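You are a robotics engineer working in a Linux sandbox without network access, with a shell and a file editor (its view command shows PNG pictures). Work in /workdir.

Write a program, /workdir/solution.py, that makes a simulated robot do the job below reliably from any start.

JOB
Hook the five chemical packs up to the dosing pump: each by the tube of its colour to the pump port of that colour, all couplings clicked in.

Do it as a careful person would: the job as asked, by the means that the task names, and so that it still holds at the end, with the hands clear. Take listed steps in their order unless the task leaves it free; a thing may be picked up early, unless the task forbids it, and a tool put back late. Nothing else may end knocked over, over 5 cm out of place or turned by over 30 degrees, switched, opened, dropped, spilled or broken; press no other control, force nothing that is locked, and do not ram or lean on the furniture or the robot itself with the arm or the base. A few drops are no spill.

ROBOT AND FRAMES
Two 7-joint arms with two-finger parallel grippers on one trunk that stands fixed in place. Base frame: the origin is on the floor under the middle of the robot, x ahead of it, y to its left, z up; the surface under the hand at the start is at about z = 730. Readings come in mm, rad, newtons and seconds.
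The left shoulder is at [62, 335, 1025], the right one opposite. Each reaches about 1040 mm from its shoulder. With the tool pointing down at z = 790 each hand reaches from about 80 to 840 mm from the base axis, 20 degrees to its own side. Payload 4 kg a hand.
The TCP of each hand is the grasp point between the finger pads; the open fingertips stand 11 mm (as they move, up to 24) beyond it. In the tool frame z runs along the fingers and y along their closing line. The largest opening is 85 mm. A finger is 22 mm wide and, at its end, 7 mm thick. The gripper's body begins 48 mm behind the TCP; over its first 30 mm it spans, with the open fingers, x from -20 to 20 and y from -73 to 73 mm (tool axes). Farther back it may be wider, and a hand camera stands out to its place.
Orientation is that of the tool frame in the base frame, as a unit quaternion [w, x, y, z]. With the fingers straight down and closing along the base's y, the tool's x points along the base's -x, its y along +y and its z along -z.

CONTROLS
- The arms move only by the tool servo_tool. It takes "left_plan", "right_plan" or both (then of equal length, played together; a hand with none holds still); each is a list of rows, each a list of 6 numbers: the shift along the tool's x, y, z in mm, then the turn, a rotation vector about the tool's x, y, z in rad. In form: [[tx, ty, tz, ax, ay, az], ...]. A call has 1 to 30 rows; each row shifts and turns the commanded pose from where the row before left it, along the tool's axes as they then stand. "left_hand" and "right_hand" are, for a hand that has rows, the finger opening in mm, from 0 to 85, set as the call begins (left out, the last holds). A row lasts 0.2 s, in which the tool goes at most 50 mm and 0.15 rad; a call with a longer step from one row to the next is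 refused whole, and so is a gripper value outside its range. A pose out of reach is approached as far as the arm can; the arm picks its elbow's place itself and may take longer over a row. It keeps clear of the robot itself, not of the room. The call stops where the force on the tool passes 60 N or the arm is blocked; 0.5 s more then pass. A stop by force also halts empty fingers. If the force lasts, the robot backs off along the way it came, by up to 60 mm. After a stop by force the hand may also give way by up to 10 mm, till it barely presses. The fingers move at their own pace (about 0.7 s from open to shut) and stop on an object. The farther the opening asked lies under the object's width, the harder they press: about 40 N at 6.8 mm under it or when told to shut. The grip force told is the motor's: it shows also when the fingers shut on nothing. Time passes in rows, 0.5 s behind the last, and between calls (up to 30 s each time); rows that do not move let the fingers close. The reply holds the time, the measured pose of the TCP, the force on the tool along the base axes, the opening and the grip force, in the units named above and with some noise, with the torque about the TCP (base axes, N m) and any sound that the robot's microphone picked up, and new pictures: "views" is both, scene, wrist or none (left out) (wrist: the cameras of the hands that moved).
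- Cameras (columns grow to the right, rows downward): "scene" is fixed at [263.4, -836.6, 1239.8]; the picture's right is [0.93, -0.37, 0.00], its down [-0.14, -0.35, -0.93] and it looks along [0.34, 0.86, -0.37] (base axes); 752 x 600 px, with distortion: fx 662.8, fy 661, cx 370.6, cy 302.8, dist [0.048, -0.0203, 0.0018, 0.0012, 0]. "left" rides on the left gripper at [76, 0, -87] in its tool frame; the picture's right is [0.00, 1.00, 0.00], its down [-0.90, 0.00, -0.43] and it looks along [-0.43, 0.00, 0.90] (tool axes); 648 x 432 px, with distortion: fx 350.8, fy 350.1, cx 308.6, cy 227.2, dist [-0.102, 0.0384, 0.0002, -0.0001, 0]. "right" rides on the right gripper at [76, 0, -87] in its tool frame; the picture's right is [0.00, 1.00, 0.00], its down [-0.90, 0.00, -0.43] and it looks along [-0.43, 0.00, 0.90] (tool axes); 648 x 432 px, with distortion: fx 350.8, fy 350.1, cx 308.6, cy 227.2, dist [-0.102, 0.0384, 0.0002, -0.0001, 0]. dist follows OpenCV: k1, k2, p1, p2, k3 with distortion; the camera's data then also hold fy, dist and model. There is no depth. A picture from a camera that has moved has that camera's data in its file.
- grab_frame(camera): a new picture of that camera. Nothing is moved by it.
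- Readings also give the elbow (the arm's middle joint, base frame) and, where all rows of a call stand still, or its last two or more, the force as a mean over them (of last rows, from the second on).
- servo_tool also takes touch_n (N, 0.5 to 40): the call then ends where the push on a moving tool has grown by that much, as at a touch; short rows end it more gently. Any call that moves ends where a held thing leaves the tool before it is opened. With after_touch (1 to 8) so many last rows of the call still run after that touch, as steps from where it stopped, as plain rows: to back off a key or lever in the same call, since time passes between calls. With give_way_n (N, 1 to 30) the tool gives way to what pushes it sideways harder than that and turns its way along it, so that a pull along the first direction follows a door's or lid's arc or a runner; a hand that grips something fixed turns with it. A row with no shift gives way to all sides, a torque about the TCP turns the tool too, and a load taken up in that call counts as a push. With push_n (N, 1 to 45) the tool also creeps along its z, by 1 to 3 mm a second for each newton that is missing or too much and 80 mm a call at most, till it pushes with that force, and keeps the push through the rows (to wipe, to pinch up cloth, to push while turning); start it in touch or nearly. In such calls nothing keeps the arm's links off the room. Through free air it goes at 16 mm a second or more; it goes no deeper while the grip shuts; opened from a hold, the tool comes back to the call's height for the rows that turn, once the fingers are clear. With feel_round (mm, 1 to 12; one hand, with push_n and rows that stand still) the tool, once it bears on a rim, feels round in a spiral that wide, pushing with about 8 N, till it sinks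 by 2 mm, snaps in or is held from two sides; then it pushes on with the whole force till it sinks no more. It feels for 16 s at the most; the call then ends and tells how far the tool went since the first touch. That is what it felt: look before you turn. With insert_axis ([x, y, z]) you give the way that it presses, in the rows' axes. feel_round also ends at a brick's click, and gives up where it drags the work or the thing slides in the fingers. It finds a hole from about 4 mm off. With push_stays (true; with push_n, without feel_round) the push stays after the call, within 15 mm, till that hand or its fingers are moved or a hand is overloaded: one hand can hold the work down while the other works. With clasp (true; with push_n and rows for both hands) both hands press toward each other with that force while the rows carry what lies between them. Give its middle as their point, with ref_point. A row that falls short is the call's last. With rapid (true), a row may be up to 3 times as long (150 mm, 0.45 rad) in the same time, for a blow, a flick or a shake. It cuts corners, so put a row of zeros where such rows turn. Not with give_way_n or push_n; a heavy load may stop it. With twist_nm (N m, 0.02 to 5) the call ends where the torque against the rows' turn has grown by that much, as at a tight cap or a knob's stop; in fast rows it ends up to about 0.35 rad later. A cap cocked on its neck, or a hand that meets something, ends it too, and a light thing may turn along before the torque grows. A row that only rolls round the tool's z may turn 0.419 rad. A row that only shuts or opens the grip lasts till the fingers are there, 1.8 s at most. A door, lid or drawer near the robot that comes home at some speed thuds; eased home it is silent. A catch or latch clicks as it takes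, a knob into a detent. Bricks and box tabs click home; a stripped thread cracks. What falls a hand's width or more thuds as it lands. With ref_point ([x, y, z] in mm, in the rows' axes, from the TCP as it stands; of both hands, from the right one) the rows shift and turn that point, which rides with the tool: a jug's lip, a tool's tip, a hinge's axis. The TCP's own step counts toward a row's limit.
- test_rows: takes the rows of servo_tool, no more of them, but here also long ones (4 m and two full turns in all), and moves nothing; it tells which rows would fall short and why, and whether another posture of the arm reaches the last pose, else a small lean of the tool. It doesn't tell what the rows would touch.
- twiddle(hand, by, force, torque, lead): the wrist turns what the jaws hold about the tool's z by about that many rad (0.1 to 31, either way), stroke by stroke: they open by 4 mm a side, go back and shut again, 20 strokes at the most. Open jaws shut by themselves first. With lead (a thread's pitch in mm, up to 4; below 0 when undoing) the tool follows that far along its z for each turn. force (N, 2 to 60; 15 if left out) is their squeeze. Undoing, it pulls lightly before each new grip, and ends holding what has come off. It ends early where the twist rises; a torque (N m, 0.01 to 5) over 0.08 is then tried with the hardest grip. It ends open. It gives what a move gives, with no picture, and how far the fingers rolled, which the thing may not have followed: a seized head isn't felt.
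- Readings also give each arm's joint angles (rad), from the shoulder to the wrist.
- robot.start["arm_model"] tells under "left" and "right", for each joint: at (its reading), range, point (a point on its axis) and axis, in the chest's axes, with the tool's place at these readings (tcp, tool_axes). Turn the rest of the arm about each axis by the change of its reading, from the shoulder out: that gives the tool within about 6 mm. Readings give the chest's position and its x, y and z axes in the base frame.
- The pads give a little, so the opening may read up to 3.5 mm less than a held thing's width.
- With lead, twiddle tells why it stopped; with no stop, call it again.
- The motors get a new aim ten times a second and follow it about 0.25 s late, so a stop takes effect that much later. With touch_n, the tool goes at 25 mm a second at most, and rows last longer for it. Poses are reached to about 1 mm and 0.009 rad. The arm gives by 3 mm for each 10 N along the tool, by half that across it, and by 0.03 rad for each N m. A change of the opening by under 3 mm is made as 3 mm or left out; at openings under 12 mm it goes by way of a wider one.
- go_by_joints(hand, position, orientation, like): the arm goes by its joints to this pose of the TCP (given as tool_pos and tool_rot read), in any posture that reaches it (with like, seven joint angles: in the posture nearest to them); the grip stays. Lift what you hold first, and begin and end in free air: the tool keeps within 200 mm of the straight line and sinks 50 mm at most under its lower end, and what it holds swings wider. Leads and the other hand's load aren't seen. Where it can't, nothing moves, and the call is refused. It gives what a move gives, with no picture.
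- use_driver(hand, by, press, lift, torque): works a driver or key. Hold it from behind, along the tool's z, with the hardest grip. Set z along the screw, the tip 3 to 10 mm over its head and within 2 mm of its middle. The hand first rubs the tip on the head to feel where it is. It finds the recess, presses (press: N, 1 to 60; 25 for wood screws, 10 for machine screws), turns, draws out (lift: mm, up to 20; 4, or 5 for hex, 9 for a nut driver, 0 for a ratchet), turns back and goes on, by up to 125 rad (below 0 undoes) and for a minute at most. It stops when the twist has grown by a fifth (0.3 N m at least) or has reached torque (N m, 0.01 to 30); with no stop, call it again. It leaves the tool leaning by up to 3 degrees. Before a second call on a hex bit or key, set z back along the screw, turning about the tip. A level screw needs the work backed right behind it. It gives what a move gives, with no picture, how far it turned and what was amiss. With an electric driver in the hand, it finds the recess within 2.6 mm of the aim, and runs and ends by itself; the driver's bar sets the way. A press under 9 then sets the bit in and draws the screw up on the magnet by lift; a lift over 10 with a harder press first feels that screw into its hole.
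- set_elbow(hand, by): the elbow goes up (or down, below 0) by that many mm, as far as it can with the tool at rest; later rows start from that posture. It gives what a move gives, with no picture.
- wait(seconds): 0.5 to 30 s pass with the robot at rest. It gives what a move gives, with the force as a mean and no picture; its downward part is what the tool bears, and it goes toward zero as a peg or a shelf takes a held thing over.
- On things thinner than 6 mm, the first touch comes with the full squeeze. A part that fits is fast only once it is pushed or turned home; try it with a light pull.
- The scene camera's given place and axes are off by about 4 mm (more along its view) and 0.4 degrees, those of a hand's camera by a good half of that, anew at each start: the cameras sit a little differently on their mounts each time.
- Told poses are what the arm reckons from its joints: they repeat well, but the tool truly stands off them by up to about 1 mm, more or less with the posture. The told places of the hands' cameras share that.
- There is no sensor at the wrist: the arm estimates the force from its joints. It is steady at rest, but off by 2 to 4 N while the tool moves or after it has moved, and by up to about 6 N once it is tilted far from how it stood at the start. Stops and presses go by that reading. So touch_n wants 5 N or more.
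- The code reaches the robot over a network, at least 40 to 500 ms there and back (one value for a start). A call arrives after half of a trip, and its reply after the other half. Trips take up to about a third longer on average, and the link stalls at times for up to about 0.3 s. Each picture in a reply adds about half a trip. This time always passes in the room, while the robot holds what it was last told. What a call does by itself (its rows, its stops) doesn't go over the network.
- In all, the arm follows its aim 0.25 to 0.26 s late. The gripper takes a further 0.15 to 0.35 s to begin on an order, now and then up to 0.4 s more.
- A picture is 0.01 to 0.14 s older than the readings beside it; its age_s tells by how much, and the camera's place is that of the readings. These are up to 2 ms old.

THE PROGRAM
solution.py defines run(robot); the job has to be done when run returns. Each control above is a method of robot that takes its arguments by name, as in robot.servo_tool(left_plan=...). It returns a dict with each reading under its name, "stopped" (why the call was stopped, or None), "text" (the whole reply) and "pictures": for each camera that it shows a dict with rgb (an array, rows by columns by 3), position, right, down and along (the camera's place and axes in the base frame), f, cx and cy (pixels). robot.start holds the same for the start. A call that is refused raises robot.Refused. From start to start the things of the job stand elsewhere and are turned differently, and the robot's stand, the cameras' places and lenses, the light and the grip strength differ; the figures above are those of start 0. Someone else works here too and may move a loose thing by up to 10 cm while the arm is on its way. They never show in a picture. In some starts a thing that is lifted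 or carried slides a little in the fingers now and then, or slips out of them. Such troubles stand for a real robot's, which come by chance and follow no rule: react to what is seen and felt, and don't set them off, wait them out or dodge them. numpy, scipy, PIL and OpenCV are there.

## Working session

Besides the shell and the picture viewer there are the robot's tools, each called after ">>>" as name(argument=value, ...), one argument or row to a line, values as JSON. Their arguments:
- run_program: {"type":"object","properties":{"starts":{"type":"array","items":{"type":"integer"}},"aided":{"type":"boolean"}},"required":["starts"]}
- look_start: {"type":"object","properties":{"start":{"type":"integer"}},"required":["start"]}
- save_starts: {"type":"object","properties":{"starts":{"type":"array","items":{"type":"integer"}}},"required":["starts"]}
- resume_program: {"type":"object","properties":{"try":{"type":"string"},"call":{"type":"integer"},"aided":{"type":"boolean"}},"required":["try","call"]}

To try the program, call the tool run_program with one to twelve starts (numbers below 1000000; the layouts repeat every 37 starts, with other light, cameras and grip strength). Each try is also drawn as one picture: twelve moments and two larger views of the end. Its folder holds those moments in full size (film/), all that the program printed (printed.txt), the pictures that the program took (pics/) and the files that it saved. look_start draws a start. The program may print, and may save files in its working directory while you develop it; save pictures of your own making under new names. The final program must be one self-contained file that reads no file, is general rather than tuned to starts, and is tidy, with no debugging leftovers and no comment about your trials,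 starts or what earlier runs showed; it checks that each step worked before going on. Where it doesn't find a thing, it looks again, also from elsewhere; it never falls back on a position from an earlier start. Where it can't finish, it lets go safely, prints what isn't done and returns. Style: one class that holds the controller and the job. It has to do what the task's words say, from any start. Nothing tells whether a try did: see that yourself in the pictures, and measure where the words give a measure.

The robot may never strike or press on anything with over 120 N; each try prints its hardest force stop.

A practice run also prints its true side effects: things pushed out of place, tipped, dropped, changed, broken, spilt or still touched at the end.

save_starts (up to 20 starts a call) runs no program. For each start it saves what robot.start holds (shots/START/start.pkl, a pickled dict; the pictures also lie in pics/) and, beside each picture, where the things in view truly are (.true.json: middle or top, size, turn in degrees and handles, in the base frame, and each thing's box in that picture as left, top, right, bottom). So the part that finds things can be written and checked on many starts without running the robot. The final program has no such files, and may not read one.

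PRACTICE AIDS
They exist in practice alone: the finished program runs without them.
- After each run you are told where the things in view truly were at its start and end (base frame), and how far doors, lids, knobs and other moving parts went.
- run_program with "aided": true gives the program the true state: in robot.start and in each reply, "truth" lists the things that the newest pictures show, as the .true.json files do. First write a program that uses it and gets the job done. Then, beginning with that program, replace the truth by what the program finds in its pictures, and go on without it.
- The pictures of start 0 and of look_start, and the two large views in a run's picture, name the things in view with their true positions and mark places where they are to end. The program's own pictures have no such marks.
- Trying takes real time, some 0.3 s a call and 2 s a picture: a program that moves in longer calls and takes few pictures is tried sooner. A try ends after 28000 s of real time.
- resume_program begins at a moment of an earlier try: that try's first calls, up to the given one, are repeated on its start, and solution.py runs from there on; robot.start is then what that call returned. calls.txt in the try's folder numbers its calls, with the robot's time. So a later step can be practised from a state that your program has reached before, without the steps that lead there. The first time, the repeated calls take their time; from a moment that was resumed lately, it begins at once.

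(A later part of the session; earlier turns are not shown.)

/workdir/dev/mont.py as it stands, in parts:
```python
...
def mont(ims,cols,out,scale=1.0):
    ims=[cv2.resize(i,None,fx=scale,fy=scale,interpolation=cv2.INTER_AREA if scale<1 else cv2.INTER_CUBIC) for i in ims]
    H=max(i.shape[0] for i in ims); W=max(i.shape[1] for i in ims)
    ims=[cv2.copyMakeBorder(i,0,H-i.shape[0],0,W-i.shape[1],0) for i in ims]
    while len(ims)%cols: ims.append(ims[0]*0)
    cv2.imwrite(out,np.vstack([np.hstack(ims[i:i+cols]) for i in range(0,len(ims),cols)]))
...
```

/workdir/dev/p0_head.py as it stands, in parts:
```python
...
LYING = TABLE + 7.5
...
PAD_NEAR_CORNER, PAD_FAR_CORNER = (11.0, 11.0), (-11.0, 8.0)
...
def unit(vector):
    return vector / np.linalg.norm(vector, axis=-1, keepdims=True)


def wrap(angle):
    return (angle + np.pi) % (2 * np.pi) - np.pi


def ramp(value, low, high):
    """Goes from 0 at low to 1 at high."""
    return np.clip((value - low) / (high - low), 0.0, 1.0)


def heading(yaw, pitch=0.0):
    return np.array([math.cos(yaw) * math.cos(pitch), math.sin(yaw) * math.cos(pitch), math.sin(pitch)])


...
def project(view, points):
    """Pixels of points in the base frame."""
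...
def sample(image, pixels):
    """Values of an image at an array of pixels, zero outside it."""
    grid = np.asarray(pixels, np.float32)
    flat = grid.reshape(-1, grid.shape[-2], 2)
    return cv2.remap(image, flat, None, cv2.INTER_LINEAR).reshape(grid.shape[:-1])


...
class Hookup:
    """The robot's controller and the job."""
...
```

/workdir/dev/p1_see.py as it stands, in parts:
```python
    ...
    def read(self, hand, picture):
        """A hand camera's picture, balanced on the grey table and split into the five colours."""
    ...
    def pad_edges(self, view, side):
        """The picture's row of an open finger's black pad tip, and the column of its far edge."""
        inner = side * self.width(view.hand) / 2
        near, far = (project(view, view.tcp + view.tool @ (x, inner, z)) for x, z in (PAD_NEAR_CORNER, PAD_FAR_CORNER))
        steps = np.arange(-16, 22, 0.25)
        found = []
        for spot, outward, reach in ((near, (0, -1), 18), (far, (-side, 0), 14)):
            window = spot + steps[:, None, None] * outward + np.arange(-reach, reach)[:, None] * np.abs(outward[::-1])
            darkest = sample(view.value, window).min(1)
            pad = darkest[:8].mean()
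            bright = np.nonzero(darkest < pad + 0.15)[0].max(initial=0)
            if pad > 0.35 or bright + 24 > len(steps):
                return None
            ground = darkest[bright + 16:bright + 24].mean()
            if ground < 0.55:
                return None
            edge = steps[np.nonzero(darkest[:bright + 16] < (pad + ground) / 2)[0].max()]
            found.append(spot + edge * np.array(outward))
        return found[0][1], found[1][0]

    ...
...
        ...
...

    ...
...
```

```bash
        outline = project(view, prism(pos, heading(yaw), ((0.0, RING_RADIUS + 5.0),)))
        rows, columns = pixels_within(view, outline)
        seen = view.tints[colour][rows, columns]
        weight = view.clear[rows, columns] * ramp(view.tinted[rows, columns] - seen, 0.5, 0.2)
        if weight.sum() < 100:
            return pos, yaw, 1.0
        lines = rays(view, np.c_[columns, rows])

        def misses(guess):
            radius = np.hypot(*self.on_face(view, lines, pos + (guess[0], guess[1], 0), guess[2]))
            ring = (np.tanh((radius - DISC_RADIUS) / blur) - np.tanh((radius - RING_RADIUS) / blur)) / 2
            return np.r_[(ring - seen) * weight, 3.0 * (guess[2] - yaw)]

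        fit = least_squares(misses, (0.0, 0.0, yaw), x_scale=(1, 1, 0.05), loss="soft_l1", f_scale=0.3, max_nfev=20)
        return pos + (fit.x[0], fit.x[1], 0), fit.x[2], np.abs(fit.fun[:-1]).sum() / weight.sum()

    def find_ports(self, view):
        """Notes every open port that the picture shows: a dark spot in white in a coloured ring."""
        smooth = cv2.GaussianBlur(view.value, (0, 0), 0.8)
        dip = cv2.GaussianBlur(cv2.morphologyEx(smooth, cv2.MORPH_BLACKHAT, np.ones((19, 19))), (0, 0), 1.5)
        rows, columns = np.nonzero((dip == cv2.dilate(dip, np.ones((5, 5)))) & (dip > 0.12) & (view.tinted < 0.6))
        if not len(rows):
            return
        spots = at_height(view, np.c_[columns, rows], PORT_HEIGHT)
        spots = spots[np.linalg.norm(spots - view.pos, axis=1) < 750]
        if not len(spots):
            return
        angles = np.arange(12) * np.pi / 6
        circle = np.c_[0 * angles, np.cos(angles), np.sin(angles)]
        ring, disc, rim = (project(view, spots[:, None] + radius * circle) for radius in (13.8, 6.0, 22.0))
        inside = sample(view.clear, ring).mean(1) > 0.95
        for colour, tint in view.tints.items():
            match = sample(tint, ring).mean(1) - sample(tint, disc).mean(1) - sample(tint, rim).mean(1)
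            for spot in spots[inside & (match > 0.4)]:
                pos, yaw, misfit = self.fit_port(view, colour, spot, 0.0)
                if misfit < 0.15:
                    border = project(view, pos + patch((-35, 35), (-15, 0, 15)) @ [heading(yaw + np.pi / 2), UP])
                    shown = sample(view.clear, border) > 0.9
                    if shown.sum() >= 2:
                        kind = "pack" if sample(tint, border)[shown].mean() > 0.4 else "pump"
                        self.note_port((colour, kind), pos, yaw, np.linalg.norm(pos - view.pos))

    def note_port(self, key, pos, yaw, distance):
        """Keeps the nearest sighting of a port, or a new one if the box has moved."""
        old = self.ports.get(key)
        if old is None or distance < 1.2 * old.distance or np.linalg.norm(pos - old.pos) > 0.02 * distance:
            self.ports[key] = Record(pos=pos, yaw=yaw, distance=distance)

    def boxes(self):
        """The pump and the packs as (middle of the front at port height, heading, measures)."""
        found = [(port.pos, port.yaw, BOXES["pack"]) for (_, kind), port in self.ports.items() if kind == "pack"]
        row = np.array([port.pos for (_, kind), port in self.ports.items() if kind == "pump"])
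        if len(row) > 1:
            found.append((row.mean(0), -math.atan(np.polyfit(row[:, 1], row[:, 0], 1)[0]), BOXES["pump"]))
        return found

    # ------------------------------------------------------------------ couplings

    def chart(self, view):
        """Lays a picture out on the map of the table."""
        clear = view.clear.copy()
        for front, yaw, (width, depth, height, _) in self.boxes():
            foot = placed(front, yaw, patch((-3, depth), (-width / 2 - 2, width / 2 + 2)))
            paint(clear, project(view, [(*xy, z) for xy in foot for z in (TABLE, TABLE + height)]), 0)
        for key in self.plugged:
            port = self.ports[key]
            paint(clear, project(view, prism(port.pos, heading(port.yaw), ((-38.0, 10.0), (0.0, 14.0)))), 0)
        pixels = project(view, self.grid)
        seen = sample(clear, pixels)
        neutral = ramp(view.saturation, 0.3, 0.15)
        return Record(seen=seen > 0.9, steep=-unit(self.grid - view.pos)[..., 2],
                      tints={name: sample(tint, pixels) * seen for name, tint in view.tints.items()},
                      white=sample(neutral * ramp(view.value, 0.9, 1.25), pixels) * seen,
                      bare=sample(neutral * ramp(view.value, 0.3, 0.5), pixels) * seen)

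    @staticmethod
    def draw_coupling(view, pixels, centre, axis):
        """How much of each pixel is a coupling's body, its white boot and the first bit of its tube."""
        body, boot, stub = (coverage(project(view, prism(centre, axis, part)), pixels) for part in (BODY, BOOT, STUB))
        if (view.pos - centre) @ axis < BOOT[1][0]:
            return body * (1 - boot), boot * (1 - stub), stub
        return body, boot * (1 - body), stub * (1 - boot)

    def fit_coupling(self, views, colour, centre, yaw):
        """Fits a coupling on the table to one or more pictures; its height and pitch need two."""
        guess = np.r_[centre, yaw, 0.0]
        stiffness = (1.5, 30.0) if len(views) == 1 else (0.15, 2.0)
        for _ in range(2):
            windows = []
            for view in views:
                outline = prism(guess[:3], heading(*guess[3:]), ((-27.0, 8.0), (-12.0, 12.5), (17.0, 12.5)))
                rows, columns = pixels_within(view, project(view, outline))
                seen = view.tints[colour][rows, columns]
                weight = view.clear[rows, columns] * ramp(view.tinted[rows, columns] - seen, 0.4, 0.15)
                if weight.sum() < 60:
                    return None
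                windows.append((view, np.c_[columns, rows].astype(float), seen, weight / math.sqrt(len(seen) / 600)))

            def misses(pose):
                errors = [[stiffness[0] * (pose[2] - LYING), stiffness[1] * pose[4]]]
                for view, pixels, seen, weight in windows:
                    body, _, stub = self.draw_coupling(view, pixels, pose[:3], heading(*pose[3:]))
                    errors.append((np.maximum(body, stub) - seen) * weight)
                return np.concatenate(errors)

            guess = least_squares(misses, guess, x_scale=(1, 1, 1, 0.05, 0.05), loss="soft_l1", f_scale=0.3,
                                  max_nfev=12, xtol=1e-5, ftol=1e-3).x
        view, pixels, seen, weight = windows[-1]
        body, boot, stub = self.draw_coupling(view, pixels, guess[:3], heading(*guess[3:]))

        def mean(values, part):
            return float((values * part * weight).sum() / ((part * weight).sum() + 1e-6))

        ground = 1 - np.clip(body + boot + stub, 0, 1)
        value = sample(view.value, pixels)
        bright = mean(value, boot ** 3) / (mean(value, ground) + 1e-6)
        score = mean(seen, body ** 3) - mean(seen, boot ** 3) - mean(seen, ground ** 3) + 0.3 * ramp(bright, 0.9, 1.3)
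        return Record(colour=colour, centre=guess[:3], yaw=wrap(guess[3]), pitch=guess[4], score=score,
                      steep=-unit(guess[:3] - view.pos)[2])

    def find_couplings(self, view, chart, colour, near=None):
        """The loose couplings of a colour in a picture, the clearest first."""
        own = chart.tints[colour]
        filled = np.maximum(own, 0.5 * sum(chart.tints.values()))
        blobs = (cv2.blur(filled, (9, 9)) > 0.6) & (cv2.blur(own, (15, 15)) > 0.25)
        if near is not None:
            blobs &= np.linalg.norm(self.grid[..., :2] - near[:2], axis=2) < 130
        spots = self.grid[blobs][::1 + blobs.sum() // 6000]
        if not len(spots):
            return []
        body = patch(range(-9, 10, 3), (-5, -2.5, 0, 2.5, 5))
        boot = patch((-15.5, -17.5, -19.5), (-2, 0, 2))
        stub = patch((-27, -30, -33), (-1.5, 0, 1.5))
        around = np.vstack([patch(range(-18, 13, 6), (-12.5, 12.5)), patch((19, 22), (-6, 0, 6))])
        yaws = np.arange(32) * np.pi / 16
        terms = ((filled, body, 1.0), (own, body, 0.5), (own, boot, -0.7), (chart.white, boot, 0.5),
                 (filled, stub, 0.3), (own, around, -1.0))
        match = np.array([sum(gain * sample(layer, cells(placed(spots, yaw, part))).mean(1)
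                              for layer, part, gain in terms) for yaw in yaws])
        best = match.max(0)
        found = []
        for _ in range(4):
            index = best.argmax()
            if best[index] < 1.05:
                break
            best[np.linalg.norm(spots - spots[index], axis=1) < 13] = 0
            coupling = self.fit_coupling([view], colour, np.r_[spots[index, :2], LYING], yaws[match[:, index].argmax()])
            if coupling and coupling.score > 0.55:
                found.append(coupling)
        return self.distinct(sorted(found, key=lambda coupling: -coupling.score))

    @staticmethod
    def distinct(couplings):
        """Drops each sighting of a coupling but the first."""
        kept = []
        for coupling in couplings:
            if all(np.linalg.norm(coupling.centre - other.centre) > 13 for other in kept):
                kept.append(coupling)
        return kept

E
cat > dev/t1.py <<'E'
import sys,json,pickle,time
exec(open('/workdir/dev/p0_head.py').read()+open('/workdir/dev/p1_see.py').read())
np.set_printoptions(precision=1,suppress=True)
M=[];E=[];Y=[];sc=[]
for s in eval(sys.argv[1]):
    d=pickle.load(open(f'shots/{s}/start.pkl','rb')); j=Hookup(Record(start=d)); t0=time.time()
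    T={}
    for c in ['scene','right','left']:
        for t in json.load(open(f'/workdir/shots/{s}/pics/000_{c}.true.json'))['things']: T[(t['name'],tuple(t['centre']))]=t
    V=[]
    for h in SIDES:
        if j.check_mount(j.read(h,d['pictures'][h])): M.append(j.mount[h])
        V.append(j.read(h,d['pictures'][h])); j.find_ports(V[-1])
    msg=''
    for t in T.values():
        col={'delimer pack':'green','rinse aid pack':'blue','presoak pack':'yellow'}.get(t['name'])
        key=(col,'pack') if col else ('yellow','pump') if 'pump' in t['name'] else None
        if key in j.ports:
            y=math.radians(t['yaw']+90); p=np.array(t['centre'])-heading(y)*(56 if col else 50.5); q=j.ports[key]
            Y.append([*(q.pos-p)[:2],math.degrees(q.yaw-y)])
    F=[]
    for v in V:
        ch=j.chart(v)
        for c in HUES: F+=j.find_couplings(v,ch,c)
    C=[t for t in T.values() if 'coupling' in t['name']]; hit=set()
    for f in F:
        k=min(range(len(C)),key=lambda i:np.linalg.norm(np.array(C[i]['centre'])-f.centre)+(0 if f.colour in C[i]['name'] else 1e3))
        e=f.centre-C[k]['centre']; dy=math.degrees(wrap(f.yaw-math.radians(C[k]['yaw']%180-90)))
        if np.linalg.norm(e)>12 or abs(dy)>25: msg+=f' FALSE {f.colour}{f.centre} {f.score:.2f} d{np.linalg.norm(e):.0f} {dy:.0f}'
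        else: hit.add(k); E.append([e[0],e[1],dy]); sc.append(f.score)
    miss=[(C[k]['name'][0],C[k]['centre'][:2]) for k in range(len(C)) if k not in hit]
    if miss or msg or len(j.ports)<6: print(s,len(j.ports),'miss',miss,msg,f'{time.time()-t0:.1f}s')
for n,a in (('mount',M),('port',Y),('coup',E)): print(n,len(a),np.median(a,0),np.std(a,0),np.abs(a).max(0))
print(np.percentile(sc,[0,2,10,50])*100)
E
time python3 dev/t1.py "range(37)"
```

```text
0 8 miss [('b', [582.0, 151.0])]  FALSE red[631.2  83.2 737.5] 0.58 d69 -33 FALSE yellow[397.1 543.3 737.5] 0.79 d872 -66 FALSE yellow[441.1 541.1 737.5] 0.78 d859 -7 FALSE green[787.6 211.6 737.5] 0.90 d143 25 FALSE green[782.2 132.9 737.5] 0.82 d178 -94 FALSE blue[490.7 633.4 737.5] 0.89 d491 -143 FALSE blue[442.9 633.4 737.5] 0.86 d502 -130 FALSE blue[344.9 633.3 737.5] 0.85 d537 -136 FALSE blue[576.5 152.8 737.5] 0.55 d6 -177 FALSE purple[ 763.8 -368.7  737.4] 0.69 d223 43 FALSE red[687.3  36.5 737.5] 1.07 d4 -180 FALSE red[356.1 151.2 737.5] 0.55 d337 -149 FALSE blue[585.4 151.  737.5] 0.70 d3 -175 2.8s
1 8 miss []  FALSE yellow[344.6 531.  737.5] 0.80 d881 107 FALSE yellow[393.3 535.7 737.5] 0.70 d871 -75 FALSE blue[440.6 632.2 737.5] 0.85 d481 76 FALSE blue[343.1 590.4 737.5] 0.81 d475 -62 FALSE yellow[ 587.4 -292.5  737.5] 0.73 d37 172 FALSE yellow[ 568.2 -353.2  737.5] 0.67 d35 168 FALSE blue[513.1 153.8 737.5] 0.60 d39 -179 FALSE purple[ 723.6 -356.6  737.6] 0.69 d212 33 3.1s
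2 7 miss []  FALSE red[647.7 229.9 737.6] 0.67 d372 -50 FALSE red[661.3 238.6 737.6] 0.60 d384 -19 FALSE yellow[ 422.  -328.8  737.5] 0.86 d38 178 FALSE yellow[ 441.9 -386.1  737.4] 0.67 d38 -179 FALSE green[675.3  26.7 737.5] 0.88 d208 -54 FALSE green[674.8 105.8 737.5] 0.84 d148 74 FALSE blue[345.5 532.6 737.5] 0.82 d478 -72 FALSE green[659.5  55.4 737.5] 0.65 d175 -76 FALSE green[677.7  75.9 737.5] 0.65 d170 -11 3.2s
3 7 miss []  FALSE red[298.  532.1 737.5] 0.79 d582 39 FALSE red[571.8  54.3 737.5] 0.63 d38 175 FALSE yellow[ 566.8 -283.4  737.5] 0.83 d37 -169 FALSE yellow[395.4 531.2 737.5] 0.82 d852 100 FALSE yellow[298.1 581.7 737.5] 0.75 d928 112 FALSE blue[444.2 637.5 737.5] 0.95 d518 -66 FALSE red[574.   52.3 737.4] 0.66 d36 171 FALSE yellow[ 565.9 -283.1  737.5] 0.75 d38 173 FALSE yellow[ 544.4 -342.4  737.5] 0.71 d39 169 FALSE purple[ 729.7 -346.8  737.5] 0.81 d219 61 FALSE purple[ 708.  -335.6  737.5] 0.65 d197 111 3.0s
4 7 miss []  FALSE yellow[447.  440.  737.5] 0.77 d698 -106 FALSE blue[399.7 490.7 737.5] 0.98 d439 -137 FALSE purple[ 556.5 -257.8  737.5] 0.59 d92 18 FALSE red[615.9 -86.2 737.5] 0.67 d35 179 FALSE blue[589.5  91.6 737.5] 0.61 d38 -167 FALSE purple[ 759.6 -437.5  737.5] 0.75 d183 136 FALSE purple[ 789.8 -452.   737.5] 0.75 d214 63 3.8s
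5 8 miss []  FALSE red[574.5 -69.9 737.5] 0.80 d41 170 FALSE red[592.8  -8.5 737.5] 0.78 d41 168 FALSE yellow[394.2 540.3 737.5] 0.80 d815 -100 FALSE yellow[345.2 540.1 737.5] 0.78 d824 -100 FALSE green[725.4 125.3 737.5] 0.88 d185 -74 FALSE green[726.4 205.7 737.5] 0.80 d148 54 FALSE blue[442.8 638.1 737.5] 0.69 d507 -106 FALSE purple[ 577.5 -127.6  737.5] 0.61 d42 -167 FALSE red[578.2 -65.9 737.5] 0.70 d39 -171 FALSE red[596.5  -4.2 737.5] 0.68 d39 -176 FALSE yellow[ 505.5 -325.5  737.5] 0.67 d38 -178 FALSE green[734.5 185.9 737.5] 0.59 d162 -8 3.3s
6 7 miss []  FALSE red[300.3 580.5 737.5] 0.76 d610 5 FALSE red[558.  -16.4 737.5] 0.59 d36 -170 FALSE yellow[ 607.6 -255.8  737.5] 0.62 d37 -179 FALSE green[730.  255.4 737.5] 0.66 d176 39 FALSE green[705.3 258.1 737.5] 0.61 d154 87 FALSE blue[567.2 179.3 737.4] 0.77 d36 -169 FALSE blue[591.6 234.9 737.5] 0.76 d36 -170 FALSE purple[ 735.3 -349.7  737.5] 0.66 d262 -21 FALSE red[300.8 307.  737.6] 0.60 d393 -156 FALSE yellow[ 591.3 -198.6  737.5] 0.78 d35 171 FALSE yellow[ 611.2 -260.2  737.5] 0.77 d35 176 FALSE blue[594.4 238.8 737.5] 0.60 d35 168 FALSE purple[ 728.4 -292.9  737.6] 0.69 d210 68 FALSE purple[ 741.6 -298.9  737.5] 0.64 d222 44 3.5s
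7 7 miss []  FALSE red[585.2  64.5 737.5] 0.59 d42 -171 FALSE red[584.2  -0.  737.5] 0.57 d42 -169 FALSE yellow[345.8 532.9 737.5] 0.79 d813 107 FALSE yellow[395.4 541.  737.5] 0.76 d809 -73 FALSE yellow[297.3 584.4 737.5] 0.74 d877 113 FALSE blue[444.8 638.5 737.5] 0.98 d445 -96 FALSE yellow[ 514.6 -292.6  737.5] 0.80 d41 170 FALSE yellow[ 534.6 -233.   737.5] 0.77 d41 -170 FALSE purple[ 708.5 -337.6  737.6] 0.73 d239 87 FALSE purple[ 724.6 -345.1  737.6] 0.70 d255 60 3.4s
8 5 miss []  FALSE red[520.3 134.5 737.5] 0.74 d34 168 FALSE yellow[416.3 -75.9 737.5] 0.95 d31 -180 FALSE yellow[ 433.4 -133.5  737.5] 0.64 d29 175 FALSE green[669.3 294.7 737.5] 0.89 d183 64 FALSE blue[452.3 225.1 737.5] 0.76 d34 -167 FALSE blue[486.6 267.2 737.5] 0.73 d35 -167 FALSE purple[416.3 -76.3 737.5] 0.82 d99 -153 FALSE red[640.9 435.4 737.6] 0.57 d324 -77 FALSE yellow[412.3 -81.9 737.5] 0.86 d37 -179 FALSE yellow[ 429.  -138.6  737.5] 0.68 d35 168 FALSE blue[485.7 260.5 737.5] 0.63 d32 -178 FALSE purple[ 673.3 -251.1  737.5] 0.86 d236 54 FALSE purple[ 669.6 -328.8  737.5] 0.84 d296 -66 3.4s
9 4 miss []  FALSE red[298.2 541.9 737.5] 0.75 d600 24 FALSE green[726.4 202.2 737.5] 0.84 d127 85 FALSE blue[447.2 640.7 737.5] 0.85 d543 120 FALSE blue[348.3 594.8 737.5] 0.55 d542 -56 FALSE purple[ 735.3 -385.7  737.5] 0.82 d300 21 FALSE purple[ 708.8 -352.   737.5] 0.59 d258 114 FALSE yellow[ 581.5 -267.1  737.5] 0.70 d37 176 FALSE blue[590.7 143.3 737.4] 0.65 d35 174 FALSE purple[ 723.7 -342.9  737.5] 0.72 d261 97 3.2s
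10 8 miss []  FALSE red[849.4 313.8 737.5] 0.63 d358 -83 FALSE blue[443.1 590.5 737.5] 0.78 d474 -117 FALSE red[741.8 284.  737.5] 0.82 d282 -142 FALSE yellow[ 568.5 -299.3  737.5] 0.77 d39 -169 FALSE yellow[ 561.4 -343.4  737.5] 0.75 d39 174 3.2s
11 5 miss []  FALSE red[345.9 582.1 737.5] 0.63 d638 0 FALSE green[656.8 205.2 737.5] 0.80 d144 38 FALSE blue[ 678.9 -284.8  737.5] 0.81 d394 93 FALSE purple[ 643.  -339.5  737.5] 0.86 d256 -122 FALSE purple[ 660.4 -368.7  737.5] 0.63 d290 -2 FALSE red[537.3 -74.4 737.5] 0.74 d36 -172 FALSE red[539.8  -9.6 737.5] 0.71 d34 -170 FALSE yellow[ 482.9 -214.   737.5] 0.74 d35 -180 FALSE yellow[ 459.8 -273.6  737.5] 0.74 d35 168 FALSE blue[ 678.6 -241.   737.5] 0.88 d357 98 FALSE blue[ 673.3 -320.4  737.5] 0.63 d424 -35 FALSE purple[ 681.2 -348.9  737.5] 0.86 d287 60 FALSE purple[ 661.5 -337.4  737.5] 0.69 d265 110 3.8s
12 7 miss []  FALSE red[344.2 538.5 737.5] 0.72 d612 95 FALSE red[607.2  31.3 737.5] 0.65 d44 -170 FALSE green[772.4 129.6 737.5] 0.82 d174 -65 FALSE green[770.3 205.6 737.5] 0.81 d182 56 FALSE blue[626.6 136.6 737.5] 0.79 d46 -170 FALSE blue[608.3 100.6 737.5] 0.79 d45 -173 FALSE purple[ 755.8 -358.4  737.5] 0.77 d215 109 FALSE purple[ 757.5 -443.4  737.5] 0.56 d290 -70 FALSE red[612.7  25.5 737.5] 0.69 d36 -176 FALSE red[583.9 -10.6 737.5] 0.65 d37 -176 FALSE yellow[ 523.  -203.1  737.5] 0.70 d38 173 FALSE yellow[ 510.5 -265.3  737.5] 0.69 d37 176 FALSE blue[613.9  94.7 737.5] 0.69 d38 -176 3.8s
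13 9 miss []  FALSE red[344.6 534.7 737.5] 0.73 d602 5 FALSE yellow[ 547.8 -329.6  737.5] 1.17 d8 176 FALSE yellow[297.4 482.7 737.5] 0.78 d858 94 FALSE yellow[345.5 490.7 737.5] 0.72 d853 -98 FALSE blue[293.  535.2 737.5] 0.96 d486 -107 FALSE blue[526.2 147.1 737.5] 0.70 d38 169 FALSE red[253.  -40.  737.5] 0.60 d294 173 FALSE yellow[ 509.7 -341.9  737.5] 0.74 d41 168 FALSE yellow[ 517.3 -405.7  737.5] 0.69 d41 168 FALSE blue[524.9 145.3 737.4] 0.67 d38 -179 FALSE blue[489.8  96.3 737.5] 0.63 d37 -177 FALSE purple[ 660.5 -472.8  737.5] 0.77 d228 -71 FALSE purple[ 671.1 -400.4  737.5] 0.74 d174 51 3.1s
14 7 miss []  FALSE red[730.4 293.3 737.6] 0.58 d355 -48 FALSE yellow[342.2 484.2 737.5] 0.81 d770 79 FALSE yellow[391.3 492.2 737.5] 0.76 d768 -103 FALSE yellow[ 483.4 -271.5  737.5] 0.63 d40 178 FALSE blue[439.2 585.3 737.5] 0.85 d450 72 FALSE blue[340.4 543.2 737.5] 0.78 d454 -70 FALSE yellow[ 484.4 -270.2  737.5] 0.68 d39 169 FALSE yellow[ 496.5 -333.6  737.5] 0.65 d39 -173 FALSE green[311.4 257.2 737.5] 0.58 d215 -162 FALSE purple[ 728.6 -401.1  737.5] 0.78 d284 57 3.2s
15 6 miss []  FALSE red[ 537.9 -127.   737.5] 0.59 d36 -165 FALSE yellow[344.7 443.  737.5] 0.58 d817 -103 FALSE green[673.1 108.  737.5] 0.82 d225 59 FALSE green[649.2 109.5 737.5] 0.75 d201 104 FALSE blue[521.6  98.5 737.5] 0.73 d36 167 FALSE blue[ 669.4 -379.1  737.6] 0.57 d429 -19 FALSE red[ 535.3 -129.9  737.5] 0.77 d39 -167 FALSE yellow[ 518.  -419.2  737.5] 0.77 d40 169 FALSE green[642.6  43.2 737.5] 0.86 d190 -102 FALSE blue[ 677.7 -338.2  737.5] 0.83 d391 47 FALSE blue[ 667.  -415.1  737.5] 0.68 d463 -91 FALSE purple[ 677.7 -442.7  737.5] 0.71 d201 66 3.8s
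16 6 miss []  FALSE red[576.9  29.4 737.5] 0.76 d40 168 FALSE green[710.  129.5 737.5] 0.83 d188 -70 FALSE green[711.8 208.2 737.5] 0.74 d155 60 FALSE blue[539.4 179.5 737.5] 0.73 d35 167 FALSE blue[563.9 118.  737.5] 0.59 d35 -168 FALSE red[578.8  22.5 737.5] 0.70 d36 -174 FALSE red[591.9  67.4 737.5] 0.68 d34 179 FALSE yellow[ 517.2 -206.6  737.5] 0.77 d38 -172 FALSE yellow[ 504.2 -269.9  737.5] 0.74 d38 168 FALSE green[721.1 169.4 737.5] 0.67 d177 -61 FALSE green[706.6 153.6 737.6] 0.56 d172 -74 FALSE blue[566.1 116.  737.5] 0.67 d33 -170 FALSE purple[ 715.3 -360.2  737.5] 0.73 d300 62 3.7s
17 6 miss []  FALSE red[735.7 394.6 737.6] 0.61 d328 -56 FALSE red[707.6 380.9 737.5] 0.58 d304 -119 FALSE yellow[346.8 588.2 737.5] 0.80 d834 -113 FALSE yellow[395.8 589.5 737.5] 0.77 d823 -114 FALSE yellow[ 540.8 -219.8  737.5] 0.72 d37 169 FALSE green[726.6 254.6 737.5] 0.86 d168 27 FALSE blue[444.  686.8 737.5] 0.94 d540 -82 FALSE blue[394.  682.4 737.5] 0.90 d545 97 FALSE red[303.9 283.5 737.5] 0.83 d332 -180 FALSE red[565.7  31.2 737.5] 0.70 d38 -167 FALSE yellow[ 542.6 -226.6  737.5] 0.61 d37 -169 FALSE green[691.8 186.5 737.5] 0.86 d167 -133 FALSE blue[469.7 131.2 737.5] 0.66 d36 171 FALSE blue[489.  171.2 737.5] 0.64 d36 -177 FALSE purple[ 732.4 -303.   737.5] 0.80 d227 13 3.4s
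18 8 miss []  FALSE red[532.4 -69.8 737.5] 0.69 d36 177 FALSE red[494.8  -4.7 737.5] 0.67 d36 172 FALSE yellow[291.4 489.6 737.5] 0.84 d818 106 FALSE yellow[342.3 489.3 737.5] 0.80 d807 121 FALSE green[668.8  82.6 737.5] 0.90 d249 -53 FALSE green[668.7 161.7 737.5] 0.84 d215 83 FALSE blue[516.9 143.3 737.5] 0.75 d39 178 FALSE purple[ 525.4 -126.7  737.5] 0.72 d38 168 FALSE red[536.3 -72.4 737.5] 0.75 d34 173 FALSE red[497.7  -4.3 737.5] 0.67 d33 -169 FALSE yellow[ 457.  -287.5  737.5] 0.75 d34 169 FALSE yellow[ 423.8 -342.3  737.5] 0.67 d34 167 FALSE green[486.6 294.6 737.5] 0.89 d14 -90 FALSE green[648.7 101.6 737.5] 0.78 d222 166 FALSE blue[522.1 143.7 737.4] 0.69 d35 -179 FALSE blue[489.   86.5 737.5] 0.57 d34 175 FALSE purple[ 531.9 -128.1  737.5] 0.68 d33 164 3.1s
19 4 miss []  FALSE red[783.3 248.8 737.5] 0.62 d329 -70 FALSE red[755.4 234.3 737.5] 0.55 d304 -133 FALSE green[753.4 115.2 737.5] 0.77 d152 69 FALSE green[777.8 114.2 737.5] 0.75 d175 24 FALSE blue[ 757.3 -351.4  737.5] 0.61 d369 110 FALSE blue[ 776.1 -453.   737.5] 0.59 d471 -66 FALSE purple[ 779.4 -487.3  737.5] 0.75 d260 -38 FALSE purple[ 758.8 -451.2  737.5] 0.74 d219 61 FALSE red[ 634.5 -125.6  737.5] 0.77 d43 171 FALSE yellow[ 637.2 -372.7  737.5] 0.75 d41 169 FALSE yellow[ 634.9 -436.7  737.5] 0.60 d41 -171 FALSE blue[ 784.9 -349.7  737.5] 0.81 d379 67 FALSE blue[ 773.6 -425.4  737.5] 0.61 d444 -57 4.0s
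20 9 miss []  FALSE red[344.2 630.2 737.5] 0.71 d627 -2 FALSE red[503.4 -34.2 737.4] 0.63 d35 -173 FALSE yellow[344.4 582.5 737.5] 0.63 d869 -51 FALSE blue[344.7 679.2 737.5] 0.70 d569 75 FALSE yellow[ 499.1 -299.9  737.5] 0.80 d36 169 FALSE yellow[ 529.4 -242.9  737.5] 0.80 d35 -171 2.5s
21 8 miss []  FALSE yellow[294.9 528.3 737.5] 0.79 d886 114 FALSE yellow[343.3 524.8 737.5] 0.77 d869 110 FALSE green[646.6 129.8 737.5] 0.89 d240 -60 FALSE green[625.7 129.8 737.5] 0.80 d222 -103 FALSE yellow[ 539.9 -308.1  737.5] 0.72 d32 170 FALSE green[654.5 152.1 737.6] 0.64 d236 -68 FALSE purple[ 646.6 -347.1  737.6] 0.70 d178 107 FALSE purple[ 675.7 -360.   737.6] 0.68 d204 44 3.6s
22 8 miss []  FALSE yellow[ 543.9 -326.4  737.5] 0.61 d35 -177 FALSE blue[ 674.3 -344.5  737.5] 0.73 d421 77 FALSE blue[ 648.5 -309.5  737.5] 0.57 d380 120 FALSE yellow[ 547.7 -317.8  737.5] 0.78 d35 -175 FALSE yellow[ 529.  -379.7  737.5] 0.78 d33 170 FALSE blue[ 672.3 -278.6  737.5] 0.87 d359 91 FALSE blue[ 662.8 -356.7  737.5] 0.76 d429 -45 FALSE purple[ 675.  -392.6  737.5] 0.82 d250 51 FALSE purple[ 648.6 -383.3  737.5] 0.72 d227 111 3.4s
23 7 miss []  FALSE red[ 557.7 -110.1  737.5] 0.67 d43 176 FALSE yellow[344.5 484.2 737.5] 0.74 d818 -64 FALSE yellow[392.6 483.9 737.5] 0.73 d804 -64 FALSE green[309.2 385.3 737.5] 0.61 d251 178 FALSE yellow[ 568.  -280.7  737.5] 0.68 d37 -169 FALSE yellow[ 538.6 -331.5  737.5] 0.68 d36 -175 FALSE purple[ 677.9 -397.1  737.5] 0.62 d217 72 2.8s
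24 8 miss []  FALSE red[ 578.2 -113.   737.5] 0.64 d35 180 FALSE red[299.1 428.1 737.5] 0.63 d548 43 FALSE yellow[ 594.  -396.7  737.4] 0.65 d33 -177 FALSE green[720.   32.  737.5] 0.88 d221 -71 FALSE green[700.4 110.8 737.5] 0.73 d198 91 FALSE blue[393.3 538.  737.5] 0.83 d475 -45 FALSE red[303.2  67.1 737.5] 0.69 d301 151 FALSE red[300.3 177.1 737.6] 0.60 d357 177 FALSE blue[568.4 127.  737.5] 0.64 d38 178 FALSE blue[534.6  71.1 737.4] 0.61 d38 174 3.3s
25 7 miss []  FALSE red[651.9 532.8 737.5] 0.81 d468 53 FALSE yellow[346.7 632.4 737.5] 0.79 d775 61 FALSE yellow[ 478.9 -136.2  737.5] 0.57 d32 -179 FALSE green[673.3 237.2 737.5] 0.87 d128 -86 FALSE green[650.3 314.5 737.5] 0.77 d66 86 FALSE purple[ 677.8 -293.   737.5] 0.65 d221 -22 3.1s
26 6 miss []  FALSE red[788.6 447.  737.5] 0.59 d320 -31 FALSE red[769.8 435.1 737.5] 0.56 d303 -67 FALSE green[783.9 231.7 737.5] 0.85 d215 -37 FALSE green[752.5 311.3 737.5] 0.73 d142 137 FALSE blue[645.1 260.7 737.5] 0.74 d44 -172 FALSE blue[650.9 323.8 737.5] 0.70 d44 -168 FALSE purple[ 785.  -293.6  737.5] 0.68 d258 -27 FALSE red[349.5  85.5 737.5] 0.70 d313 -174 FALSE blue[654.8 323.2 737.5] 0.58 d40 168 FALSE purple[ 786.  -246.5  737.5] 0.72 d217 29 3.9s
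27 8 miss []  FALSE red[287.3 540.5 737.5] 0.73 d603 -38 FALSE yellow[340.7 542.4 737.5] 0.58 d824 -80 FALSE purple[ 726.6 -392.5  737.5] 0.61 d273 -15 3.1s
28 8 miss []  FALSE red[738.  345.1 737.6] 0.64 d315 -68 FALSE red[571.7   5.8 737.5] 0.58 d39 -166 FALSE yellow[ 558.2 -282.3  737.5] 0.71 d40 174 FALSE yellow[ 590.1 -338.9  737.5] 0.68 d40 176 FALSE green[721.8 131.7 737.5] 0.87 d225 -107 FALSE green[703.1 211.3 737.5] 0.68 d187 77 FALSE green[727.7 209.3 737.5] 0.66 d212 26 FALSE blue[295.6 637.9 737.5] 0.83 d557 -66 FALSE blue[571.9 189.9 737.5] 0.75 d41 -171 FALSE purple[589.6 -45.9 737.5] 0.62 d42 165 FALSE red[573.2   0.3 737.5] 0.73 d41 -167 FALSE yellow[ 594.3 -344.1  737.5] 0.75 d38 174 FALSE yellow[ 562.8 -287.9  737.5] 0.71 d38 169 FALSE green[732.1 168.6 737.5] 0.66 d223 -92 FALSE green[705.8 146.1 737.5] 0.57 d204 -129 FALSE blue[574.9 182.1 737.5] 0.68 d37 -180 3.6s
29 7 miss []  FALSE red[704.2 338.  737.6] 0.57 d333 -71 FALSE blue[446.3 634.2 737.5] 0.55 d478 -135 FALSE purple[ 736.1 -382.2  737.5] 0.73 d223 75 FALSE purple[ 736.8 -354.   737.5] 0.73 d204 48 FALSE purple[ 721.9 -344.3  737.5] 0.68 d186 82 3.4s
30 8 miss []  FALSE red[511.8  28.1 737.5] 0.65 d35 -178 FALSE yellow[342.4 636.2 737.5] 0.75 d861 -86 FALSE green[675.8 221.8 737.5] 0.93 d195 -91 FALSE green[674.5 302.9 737.5] 0.82 d147 43 FALSE blue[501.1 193.1 737.5] 0.58 d37 -169 FALSE purple[441.3 -38.8 737.4] 0.62 d38 175 FALSE red[252.8 303.9 737.5] 0.56 d338 -180 FALSE yellow[ 535.4 -189.8  737.5] 0.82 d40 168 FALSE yellow[ 536.3 -255.2  737.5] 0.65 d39 -171 FALSE green[504.3 349.5 737.4] 0.63 d38 152 FALSE blue[467.4 257.3 737.5] 0.65 d38 -170 3.1s
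31 6 miss []  FALSE red[547.4 -64.3 737.5] 0.75 d39 170 FALSE red[523.4  -1.1 737.5] 0.61 d38 -170 FALSE yellow[348.2 539.6 737.5] 0.72 d876 -100 FALSE green[655.2 202.  737.5] 0.87 d155 45 FALSE blue[535.5  85.1 737.5] 0.80 d39 167 FALSE blue[517.9 151.6 737.5] 0.80 d38 169 FALSE purple[ 657.1 -371.7  737.5] 0.62 d250 4 FALSE red[547.5 -61.6 737.5] 0.82 d38 -171 FALSE red[523.3   0.2 737.5] 0.75 d38 -167 FALSE yellow[ 532.6 -312.   737.5] 0.81 d37 166 FALSE yellow[ 541.2 -375.7  737.5] 0.81 d37 168 FALSE blue[535.9  87.7 737.5] 0.76 d38 -170 FALSE purple[ 674.2 -343.6  737.5] 0.83 d250 83 3.5s
32 8 miss []  FALSE red[517.9  65.1 737.5] 0.69 d38 170 FALSE red[486.   10.6 737.5] 0.66 d38 168 FALSE yellow[344.5 591.1 737.5] 0.74 d819 -96 FALSE yellow[294.7 682.7 737.5] 0.74 d918 84 FALSE green[659.1 178.5 737.5] 0.89 d218 -53 FALSE green[658.9 255.5 737.5] 0.80 d174 78 FALSE blue[246.2 683.9 737.5] 0.77 d566 -71 FALSE purple[524.3 -73.6 737.5] 0.57 d40 -173 FALSE red[484.3   7.8 737.5] 0.68 d38 -170 FALSE red[517.3  63.5 737.5] 0.68 d38 -175 FALSE yellow[ 442.7 -218.   737.5] 0.77 d36 168 FALSE yellow[ 448.7 -281.2  737.5] 0.76 d36 168 FALSE purple[ 681.3 -298.2  737.5] 0.71 d221 75 FALSE purple[ 656.9 -286.3  737.5] 0.56 d195 140 4.3s
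33 7 miss []  FALSE red[302.6 306.2 737.5] 0.78 d461 175 FALSE yellow[396.4 439.4 737.5] 0.74 d802 -72 FALSE green[730.9 108.6 737.5] 0.83 d191 53 FALSE blue[442.5 531.  737.5] 0.84 d498 -123 FALSE blue[298.6 531.8 737.5] 0.59 d538 -91 FALSE yellow[ 583.8 -316.4  737.5] 0.73 d37 -170 FALSE purple[ 683.2 -436.2  737.6] 0.56 d209 38 2.9s
34 9 miss []  FALSE red[521.5  78.5 737.5] 0.66 d39 170 FALSE red[544.3  24.8 737.5] 0.65 d39 177 FALSE yellow[345.2 579.2 737.5] 0.78 d853 54 FALSE red[545.   26.2 737.5] 0.74 d38 -174 FALSE red[522.8  78.4 737.5] 0.68 d38 -170 3.1s
35 7 miss []  FALSE red[535.2  -4.9 737.5] 0.68 d38 -169 FALSE red[677.7 395.6 737.5] 0.56 d362 -70 FALSE yellow[342.9 584.4 737.5] 0.82 d841 129 FALSE yellow[294.1 584.6 737.5] 0.78 d850 133 FALSE green[672.5 182.  737.5] 0.86 d179 -75 FALSE green[651.6 261.5 737.5] 0.73 d141 92 FALSE blue[535.4 211.9 737.5] 0.75 d39 -167 FALSE blue[469.5 150.  737.5] 0.71 d39 -169 FALSE purple[ 630.3 -292.7  737.5] 0.74 d196 -23 FALSE red[681.1 505.7 737.5] 0.79 d467 47 FALSE yellow[ 427.7 -222.2  737.5] 0.75 d41 178 FALSE green[643.4 189.8 737.5] 0.73 d149 -127 FALSE blue[538.  210.4 737.5] 0.70 d36 175 FALSE blue[472.1 149.6 737.5] 0.63 d36 -179 FALSE purple[ 652.3 -293.8  737.6] 0.81 d210 66 FALSE purple[ 664.1 -299.6  737.5] 0.80 d222 44 4.1s
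36 6 miss []  FALSE red[686.8 341.5 737.6] 0.57 d366 -21 FALSE yellow[300.9 529.3 737.5] 0.80 d820 87 FALSE yellow[349.6 534.2 737.5] 0.73 d812 -96 FALSE yellow[ 503.8 -256.2  737.5] 0.73 d43 168 FALSE yellow[ 508.6 -320.   737.5] 0.72 d43 169 FALSE blue[ 663.1 -231.3  737.5] 0.93 d398 119 FALSE purple[ 667.9 -345.2  737.5] 0.83 d208 71 FALSE purple[ 662.6 -420.9  737.5] 0.78 d264 -52 4.0s
mount 2 [-0.5 -0.9  2.5] [0.1 0.1 0.3] [0.5 1.  2.8]
port 21 [-2.6 -0.9  0.4] [2.6 1.8 1.1] [6.9 4.5 4. ]
coup 694 [-0.8 -0.   0.1] [2.5 2.9 1.2] [ 6.9 11.5 13.1]
[ 77.6 100.9 110.6 118.8]
real	2m6.558s
user	2m8.877s
sys	0m2.173s
```

```bash
cd /workdir; python3 - <<'E'
s=open('dev/p1_see.py').read()
i=s.index("        ground = 1 - np.clip(body + boot + stub, 0, 1)"); j=s.index("    def find_couplings")
s=s[:i]+'''        ground = 1 - np.clip(body + boot + stub, 0, 1)
        value, saturation, tinted = (sample(layer, pixels) for layer in (view.value, view.saturation, view.tinted))
        core = ramp(boot, 0.7, 0.9)
        feat = [mean(ramp(seen, 0.3, 0.7), ramp(body, 0.6, 0.8)), mean(saturation, core), mean(value, core) / (mean(value, ground) + 1e-6),
                float((tinted * stub).sum() / (stub.sum() + 1e-6)), mean(seen, ramp(ground, 0.8, 1.0)), (sample(view.clear,pixels)*(1-ground)).sum()/(1-ground).sum()]
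        return Record(colour=colour, centre=guess[:3], yaw=wrap(guess[3]), pitch=guess[4], score=feat[0]+0.3*min(feat[2],1.5), feat=feat,
                      steep=-unit(guess[:3] - view.pos)[2])

'''+s[j:]
s=s.replace('''            bright = np.nonzero(darkest < pad + 0.15)[0].max(initial=0)
            if pad > 0.35 or bright + 24 > len(steps):
                return None
            ground = darkest[bright + 16:bright + 24].mean()
            if ground < 0.55:
                return None
            edge = steps[np.nonzero(darkest[:bright + 16] < (pad + ground) / 2)[0].max()]
''','''            rise = np.argmax(darkest > pad + 0.2)
            if pad > 0.35 or not 0 < rise < len(steps) - 24:
                return None
            ground = darkest[rise + 12:rise + 24].mean()
            if ground < 0.55:
                return None
            edge = steps[np.argmax(darkest > (pad + ground) / 2)]
''')
open('dev/p1_see.py','w').write(s)
s=open('dev/t1.py').read()
s=s.replace("    for f in F:\n","    px=np.median([p.pos[0] for p in j.ports.values()]); yc=np.mean([t['centre'][1] for t in C])\n    for f in F:\n        if f.centre[0]>px-25 or abs(f.centre[1]-yc)>470: continue\n")
s=s.replace("msg+=f' FALSE {f.colour}{f.centre} {f.score:.2f} d{np.linalg.norm(e):.0f} {dy:.0f}'","FA.append((s,f.colour,f.centre,np.linalg.norm(e),dy,f.feat))").replace("sc.append(f.score)","sc.append(f.feat)").replace("sc=[]","sc=[];FA=[]")
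s=s.replace("if miss or msg or len(j.ports)<6","if miss").replace("print(np.percentile(sc,[0,2,10,50])*100)","print(np.percentile(sc,[0,1,10,50,90,99,100],axis=0).T*100); print(np.percentile([f[-1] for f in FA],[0,1,10,50,90,99,100],axis=0).T*100); pickle.dump((sc,FA),open('/tmp/f.pkl','wb'))")
open('dev/t1.py','w').write(s)
E
time python3 dev/t1.py "range(37)"
```

```text
0 8 miss [('b', [582.0, 151.0])]  3.3s
mount 7 [ 0.6 -0.8  2. ] [1.6 1.5 3.5] [3.9 3.3 6.9]
port 21 [-2.7 -0.9  0.4] [2.6 1.8 1.1] [6.9 4.5 4. ]
coup 694 [-1.  -0.2  0.1] [2.6 2.9 1.2] [ 6.9 11.5 13.1]
[[ 76.4  87.3  97.3  99.9 100.  100.  100. ]
 [  1.7   2.3   3.3   6.3  12.1  19.3  24.1]
 [118.2 132.7 157.4 187.6 225.4 258.1 327.8]
 [  0.   30.5  48.1  65.3  78.2  83.6  89.1]
 [  0.    0.    0.1   0.5   2.   18.6  29.9]
 [ 67.4  93.  100.  100.  100.  100.  100. ]]
[[ 43.1  44.7  48.5  57.3  83.4  99.2  99.6]
 [  0.    2.2   4.2   8.2  15.6  52.6  65.6]
 [  0.   46.8  87.6 127.6 168.8 201.4 205.1]
 [  0.    0.    0.8  62.4  76.7  86.4  92.8]
 [  0.    1.8   9.8  12.8  24.9  45.6  57.5]
 [ 79.4 100.  100.  100.  100.  100.  100. ]]
real	2m12.140s
user	2m14.530s
sys	0m2.096s
```

```bash
cd /workdir; python3 - <<'E'
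import pickle,numpy as np
np.set_printoptions(precision=2,suppress=True)
sc,FA=pickle.load(open('/tmp/f.pkl','rb'))
for f in FA:
    if f[-1][0]>0.72: print(f[0],f[1],f[2][:2].round(),round(f[3]),round(f[4]),np.array(f[-1]))
print('true, weak'); sc=np.array(sc)
print(sc[(sc[:,0]<0.87)|(sc[:,3]<0.25)|(sc[:,2]<1.3)])
E
```

```text
0 red [343. 316.] 439 -38 [1.   0.37 0.85 0.41 0.36 1.  ]
0 red [687.  37.] 4 -180 [0.99 0.09 1.07 0.   0.   0.79]
0 red [356. 151.] 337 -149 [0.72 0.03 1.62 0.   0.37 1.  ]
0 blue [585. 151.] 3 -175 [0.88 0.   0.   0.11 0.06 1.  ]
1 blue [487. 180.] 67 -173 [0.83 0.48 0.93 0.77 0.21 1.  ]
2 yellow [ 422. -329.] 38 178 [0.87 0.09 1.44 0.69 0.22 1.  ]
2 purple [ 423. -331.] 123 -175 [0.79 0.17 1.08 0.67 0.12 1.  ]
2 purple [ 459. -321.] 86 16 [0.76 0.38 0.92 0.73 0.09 1.  ]
3 yellow [ 567. -283.] 37 -169 [0.94 0.1  2.04 0.77 0.29 1.  ]
4 purple [ 556. -258.] 92 18 [0.76 0.16 1.42 0.85 0.22 1.  ]
4 yellow [ 336. -357.] 241 -50 [0.82 0.6  1.21 0.93 0.52 1.  ]
4 yellow [ 357. -294.] 206 151 [0.83 0.15 1.05 0.02 0.47 1.  ]
4 green [558. 340.] 153 158 [0.82 0.33 1.08 0.51 0.36 1.  ]
4 green [541. 347.] 171 175 [0.84 0.53 0.84 0.72 0.05 1.  ]
4 blue [428. -59.] 241 140 [0.75 0.4  1.3  0.71 0.01 1.  ]
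5 yellow [ 307. -348.] 237 -46 [0.8  0.66 1.36 0.92 0.45 1.  ]
5 blue [310.  99.] 219 -147 [0.86 0.07 0.95 0.   0.3  1.  ]
5 blue [310.  33.] 232 -166 [0.74 0.08 1.22 0.   0.34 1.  ]
6 red [301. 307.] 393 -156 [1.   0.08 2.05 0.   0.58 1.  ]
8 yellow [416. -76.] 31 -180 [0.91 0.15 1.7  0.77 0.16 1.  ]
8 purple [416. -76.] 99 -153 [0.86 0.17 1.68 0.73 0.09 1.  ]
8 yellow [412. -82.] 37 -179 [0.85 0.16 1.34 0.81 0.17 1.  ]
10 red [357. 104.] 302 99 [0.92 0.51 0.56 0.54 0.14 1.  ]
12 green [355. 133.] 223 -177 [0.8  0.44 1.32 0.68 0.08 1.  ]
13 yellow [ 548. -330.] 8 176 [0.99 0.04 1.21 0.   0.   1.  ]
13 red [253. -40.] 294 173 [0.85 0.05 1.28 0.3  0.27 1.  ]
13 red [ 256. -216.] 310 -97 [0.99 0.48 0.3  0.27 0.12 1.  ]
14 green [306. 390.] 262 171 [0.73 0.14 1.01 0.   0.34 1.  ]
15 red [248. 175.] 393 -168 [0.93 0.18 0.81 0.   0.31 1.  ]
17 red [304. 284.] 332 -180 [0.98 0.04 1.21 0.   0.12 1.  ]
18 green [487. 295.] 14 -90 [0.98 0.   0.   0.   0.05 1.  ]
24 red [300. 177.] 357 177 [0.89 0.07 1.61 0.   0.35 1.  ]
24 red [303.  67.] 301 151 [0.88 0.01 1.65 0.   0.32 1.  ]
24 yellow [307. -64.] 395 -117 [0.9  0.45 0.71 0.69 0.1  1.  ]
27 yellow [300.  77.] 448 -160 [0.93 0.05 1.12 0.   0.34 1.  ]
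27 yellow [301.  57.] 435 -173 [0.87 0.05 1.1  0.   0.36 1.  ]
30 purple [376. -67.] 99 38 [0.85 0.09 0.89 0.   0.37 1.  ]
30 red [253. 304.] 338 -180 [0.82 0.03 1.75 0.   0.38 1.  ]
30 purple [372. -56.] 107 -26 [0.85 0.07 0.84 0.   0.34 1.  ]
33 red [303. 306.] 461 175 [0.96 0.07 1.91 0.   0.41 1.  ]
34 purple [ 453. -106.] 83 14 [0.79 0.09 0.94 0.   0.25 1.  ]
34 purple [ 496. -108.] 41 -174 [0.85 0.17 0.58 0.84 0.1  1.  ]
34 purple [ 463. -109.] 72 18 [0.84 0.12 0.68 0.   0.29 1.  ]
34 purple [ 499. -110.] 37 -169 [0.78 0.12 0.52 0.67 0.14 1.  ]
true, weak
[[0.8  0.11 1.26 0.47 0.   1.  ]
 [0.94 0.03 1.45 0.25 0.   1.  ]
 [0.76 0.11 1.5  0.53 0.01 1.  ]
 [0.93 0.05 1.71 0.22 0.   1.  ]
 [0.84 0.08 1.86 0.56 0.   1.  ]
 [0.83 0.04 1.49 0.3  0.   1.  ]
 [0.84 0.03 1.4  0.37 0.   1.  ]
 [0.83 0.08 2.02 0.64 0.   1.  ]
 [0.97 0.06 1.18 0.65 0.24 1.  ]
 [0.94 0.06 1.24 0.71 0.01 1.  ]
 [0.93 0.05 1.23 0.58 0.01 1.  ]
 [0.8  0.07 1.4  0.51 0.   1.  ]
 [0.98 0.05 1.28 0.59 0.   1.  ]
 [0.98 0.05 1.26 0.65 0.   1.  ]
 [1.   0.09 1.74 0.   0.01 1.  ]
 [1.   0.11 2.24 0.2  0.01 1.  ]]
```

```bash
cd /workdir; python3 - <<'E'
s=open('dev/p1_see.py').read()
i=s.index("        feat = [mean("); j=s.index("    def find_couplings")
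s=s[:i]+'''        score = (mean(ramp(seen, 0.3, 0.7), ramp(body, 0.6, 0.8)) - 0.8 * mean(seen, ramp(ground, 0.8, 1.0))
                 - mean(saturation, core) + 0.25 * ramp(mean(value, core) / (mean(value, ground) + 1e-6), 1.0, 1.5)
                 + 0.3 * ramp((tinted * stub).sum() / (stub.sum() + 1e-6), 0.0, 0.5))
        return Record(colour=colour, centre=guess[:3], yaw=wrap(guess[3]), pitch=guess[4], score=score,
                      steep=-unit(guess[:3] - view.pos)[2])

'''+s[j:]
i=s.index("            coupling = self.fit_coupling([view], colour, np.r_"); j=s.index("        return self.distinct(")
s=s[:i]+'''            likeliest = yaws[match[:, index].argmax()]
            for yaw in (likeliest, likeliest + np.pi):
                coupling = self.fit_coupling([view], colour, np.r_[spots[index, :2], LYING], yaw)
                if coupling and coupling.score > 1.0:
                    found.append(coupling)
                if not coupling or not 0.8 < coupling.score < 1.3:
                    break
'''+s[j:]
s=s.replace('''        kept = []
        for coupling in couplings:
            if all(np.linalg.norm(coupling.centre - other.centre) > 13 for other in kept):
                kept.append(coupling)
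''','''        kept = []
        for coupling in couplings:
            coupling.boot = coupling.centre - 17.0 * heading(coupling.yaw)
            if all(np.linalg.norm(coupling.centre - other.centre) > 13 and np.linalg.norm(coupling.boot - other.boot) > 9
                   for other in kept):
                kept.append(coupling)
''')
open('dev/p1_see.py','w').write(s)
E
cat > dev/t2.py <<'E'
import sys,json,pickle,time
exec(open('/workdir/dev/p0_head.py').read()+open('/workdir/dev/p1_see.py').read())
sys.path.insert(0,'dev'); from mont import mont
ims=[]
for s in range(1,19):
    d=pickle.load(open(f'shots/{s}/start.pkl','rb')); j=Hookup(Record(start=d))
    h='left' if s%2 else 'right'; v=j.read(h,d['pictures'][h]); im=d['pictures'][h]['rgb'][:,:,::-1].copy()
    side=1
    near, far = (project(v, v.tcp + v.tool @ (x, 42.6, z)) for x, z in (PAD_NEAR_CORNER, PAD_FAR_CORNER))
    x0,y0=int(near[0])-45,int(near[1])-25
    im=cv2.resize((255*(im[y0:y0+100,x0:x0+90]/255)**.6).astype(np.uint8),None,fx=3,fy=3)
    for p in (near,far): cv2.circle(im,(int((p[0]-x0+.5)*3),int((p[1]-y0+.5)*3)),2,(0,0,255),-1)
    e=j.pad_edges(v,1)
    if e: cv2.line(im,(0,int((e[0]-y0+.5)*3)),(300,int((e[0]-y0+.5)*3)),(0,255,0)); cv2.line(im,(int((e[1]-x0+.5)*3),0),(int((e[1]-x0+.5)*3),300),(0,255,0))
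    ims.append(im)
mont(ims,6,'v/a.png',0.9)
E
python3 dev/t2.py
```

```text
(no output)
```

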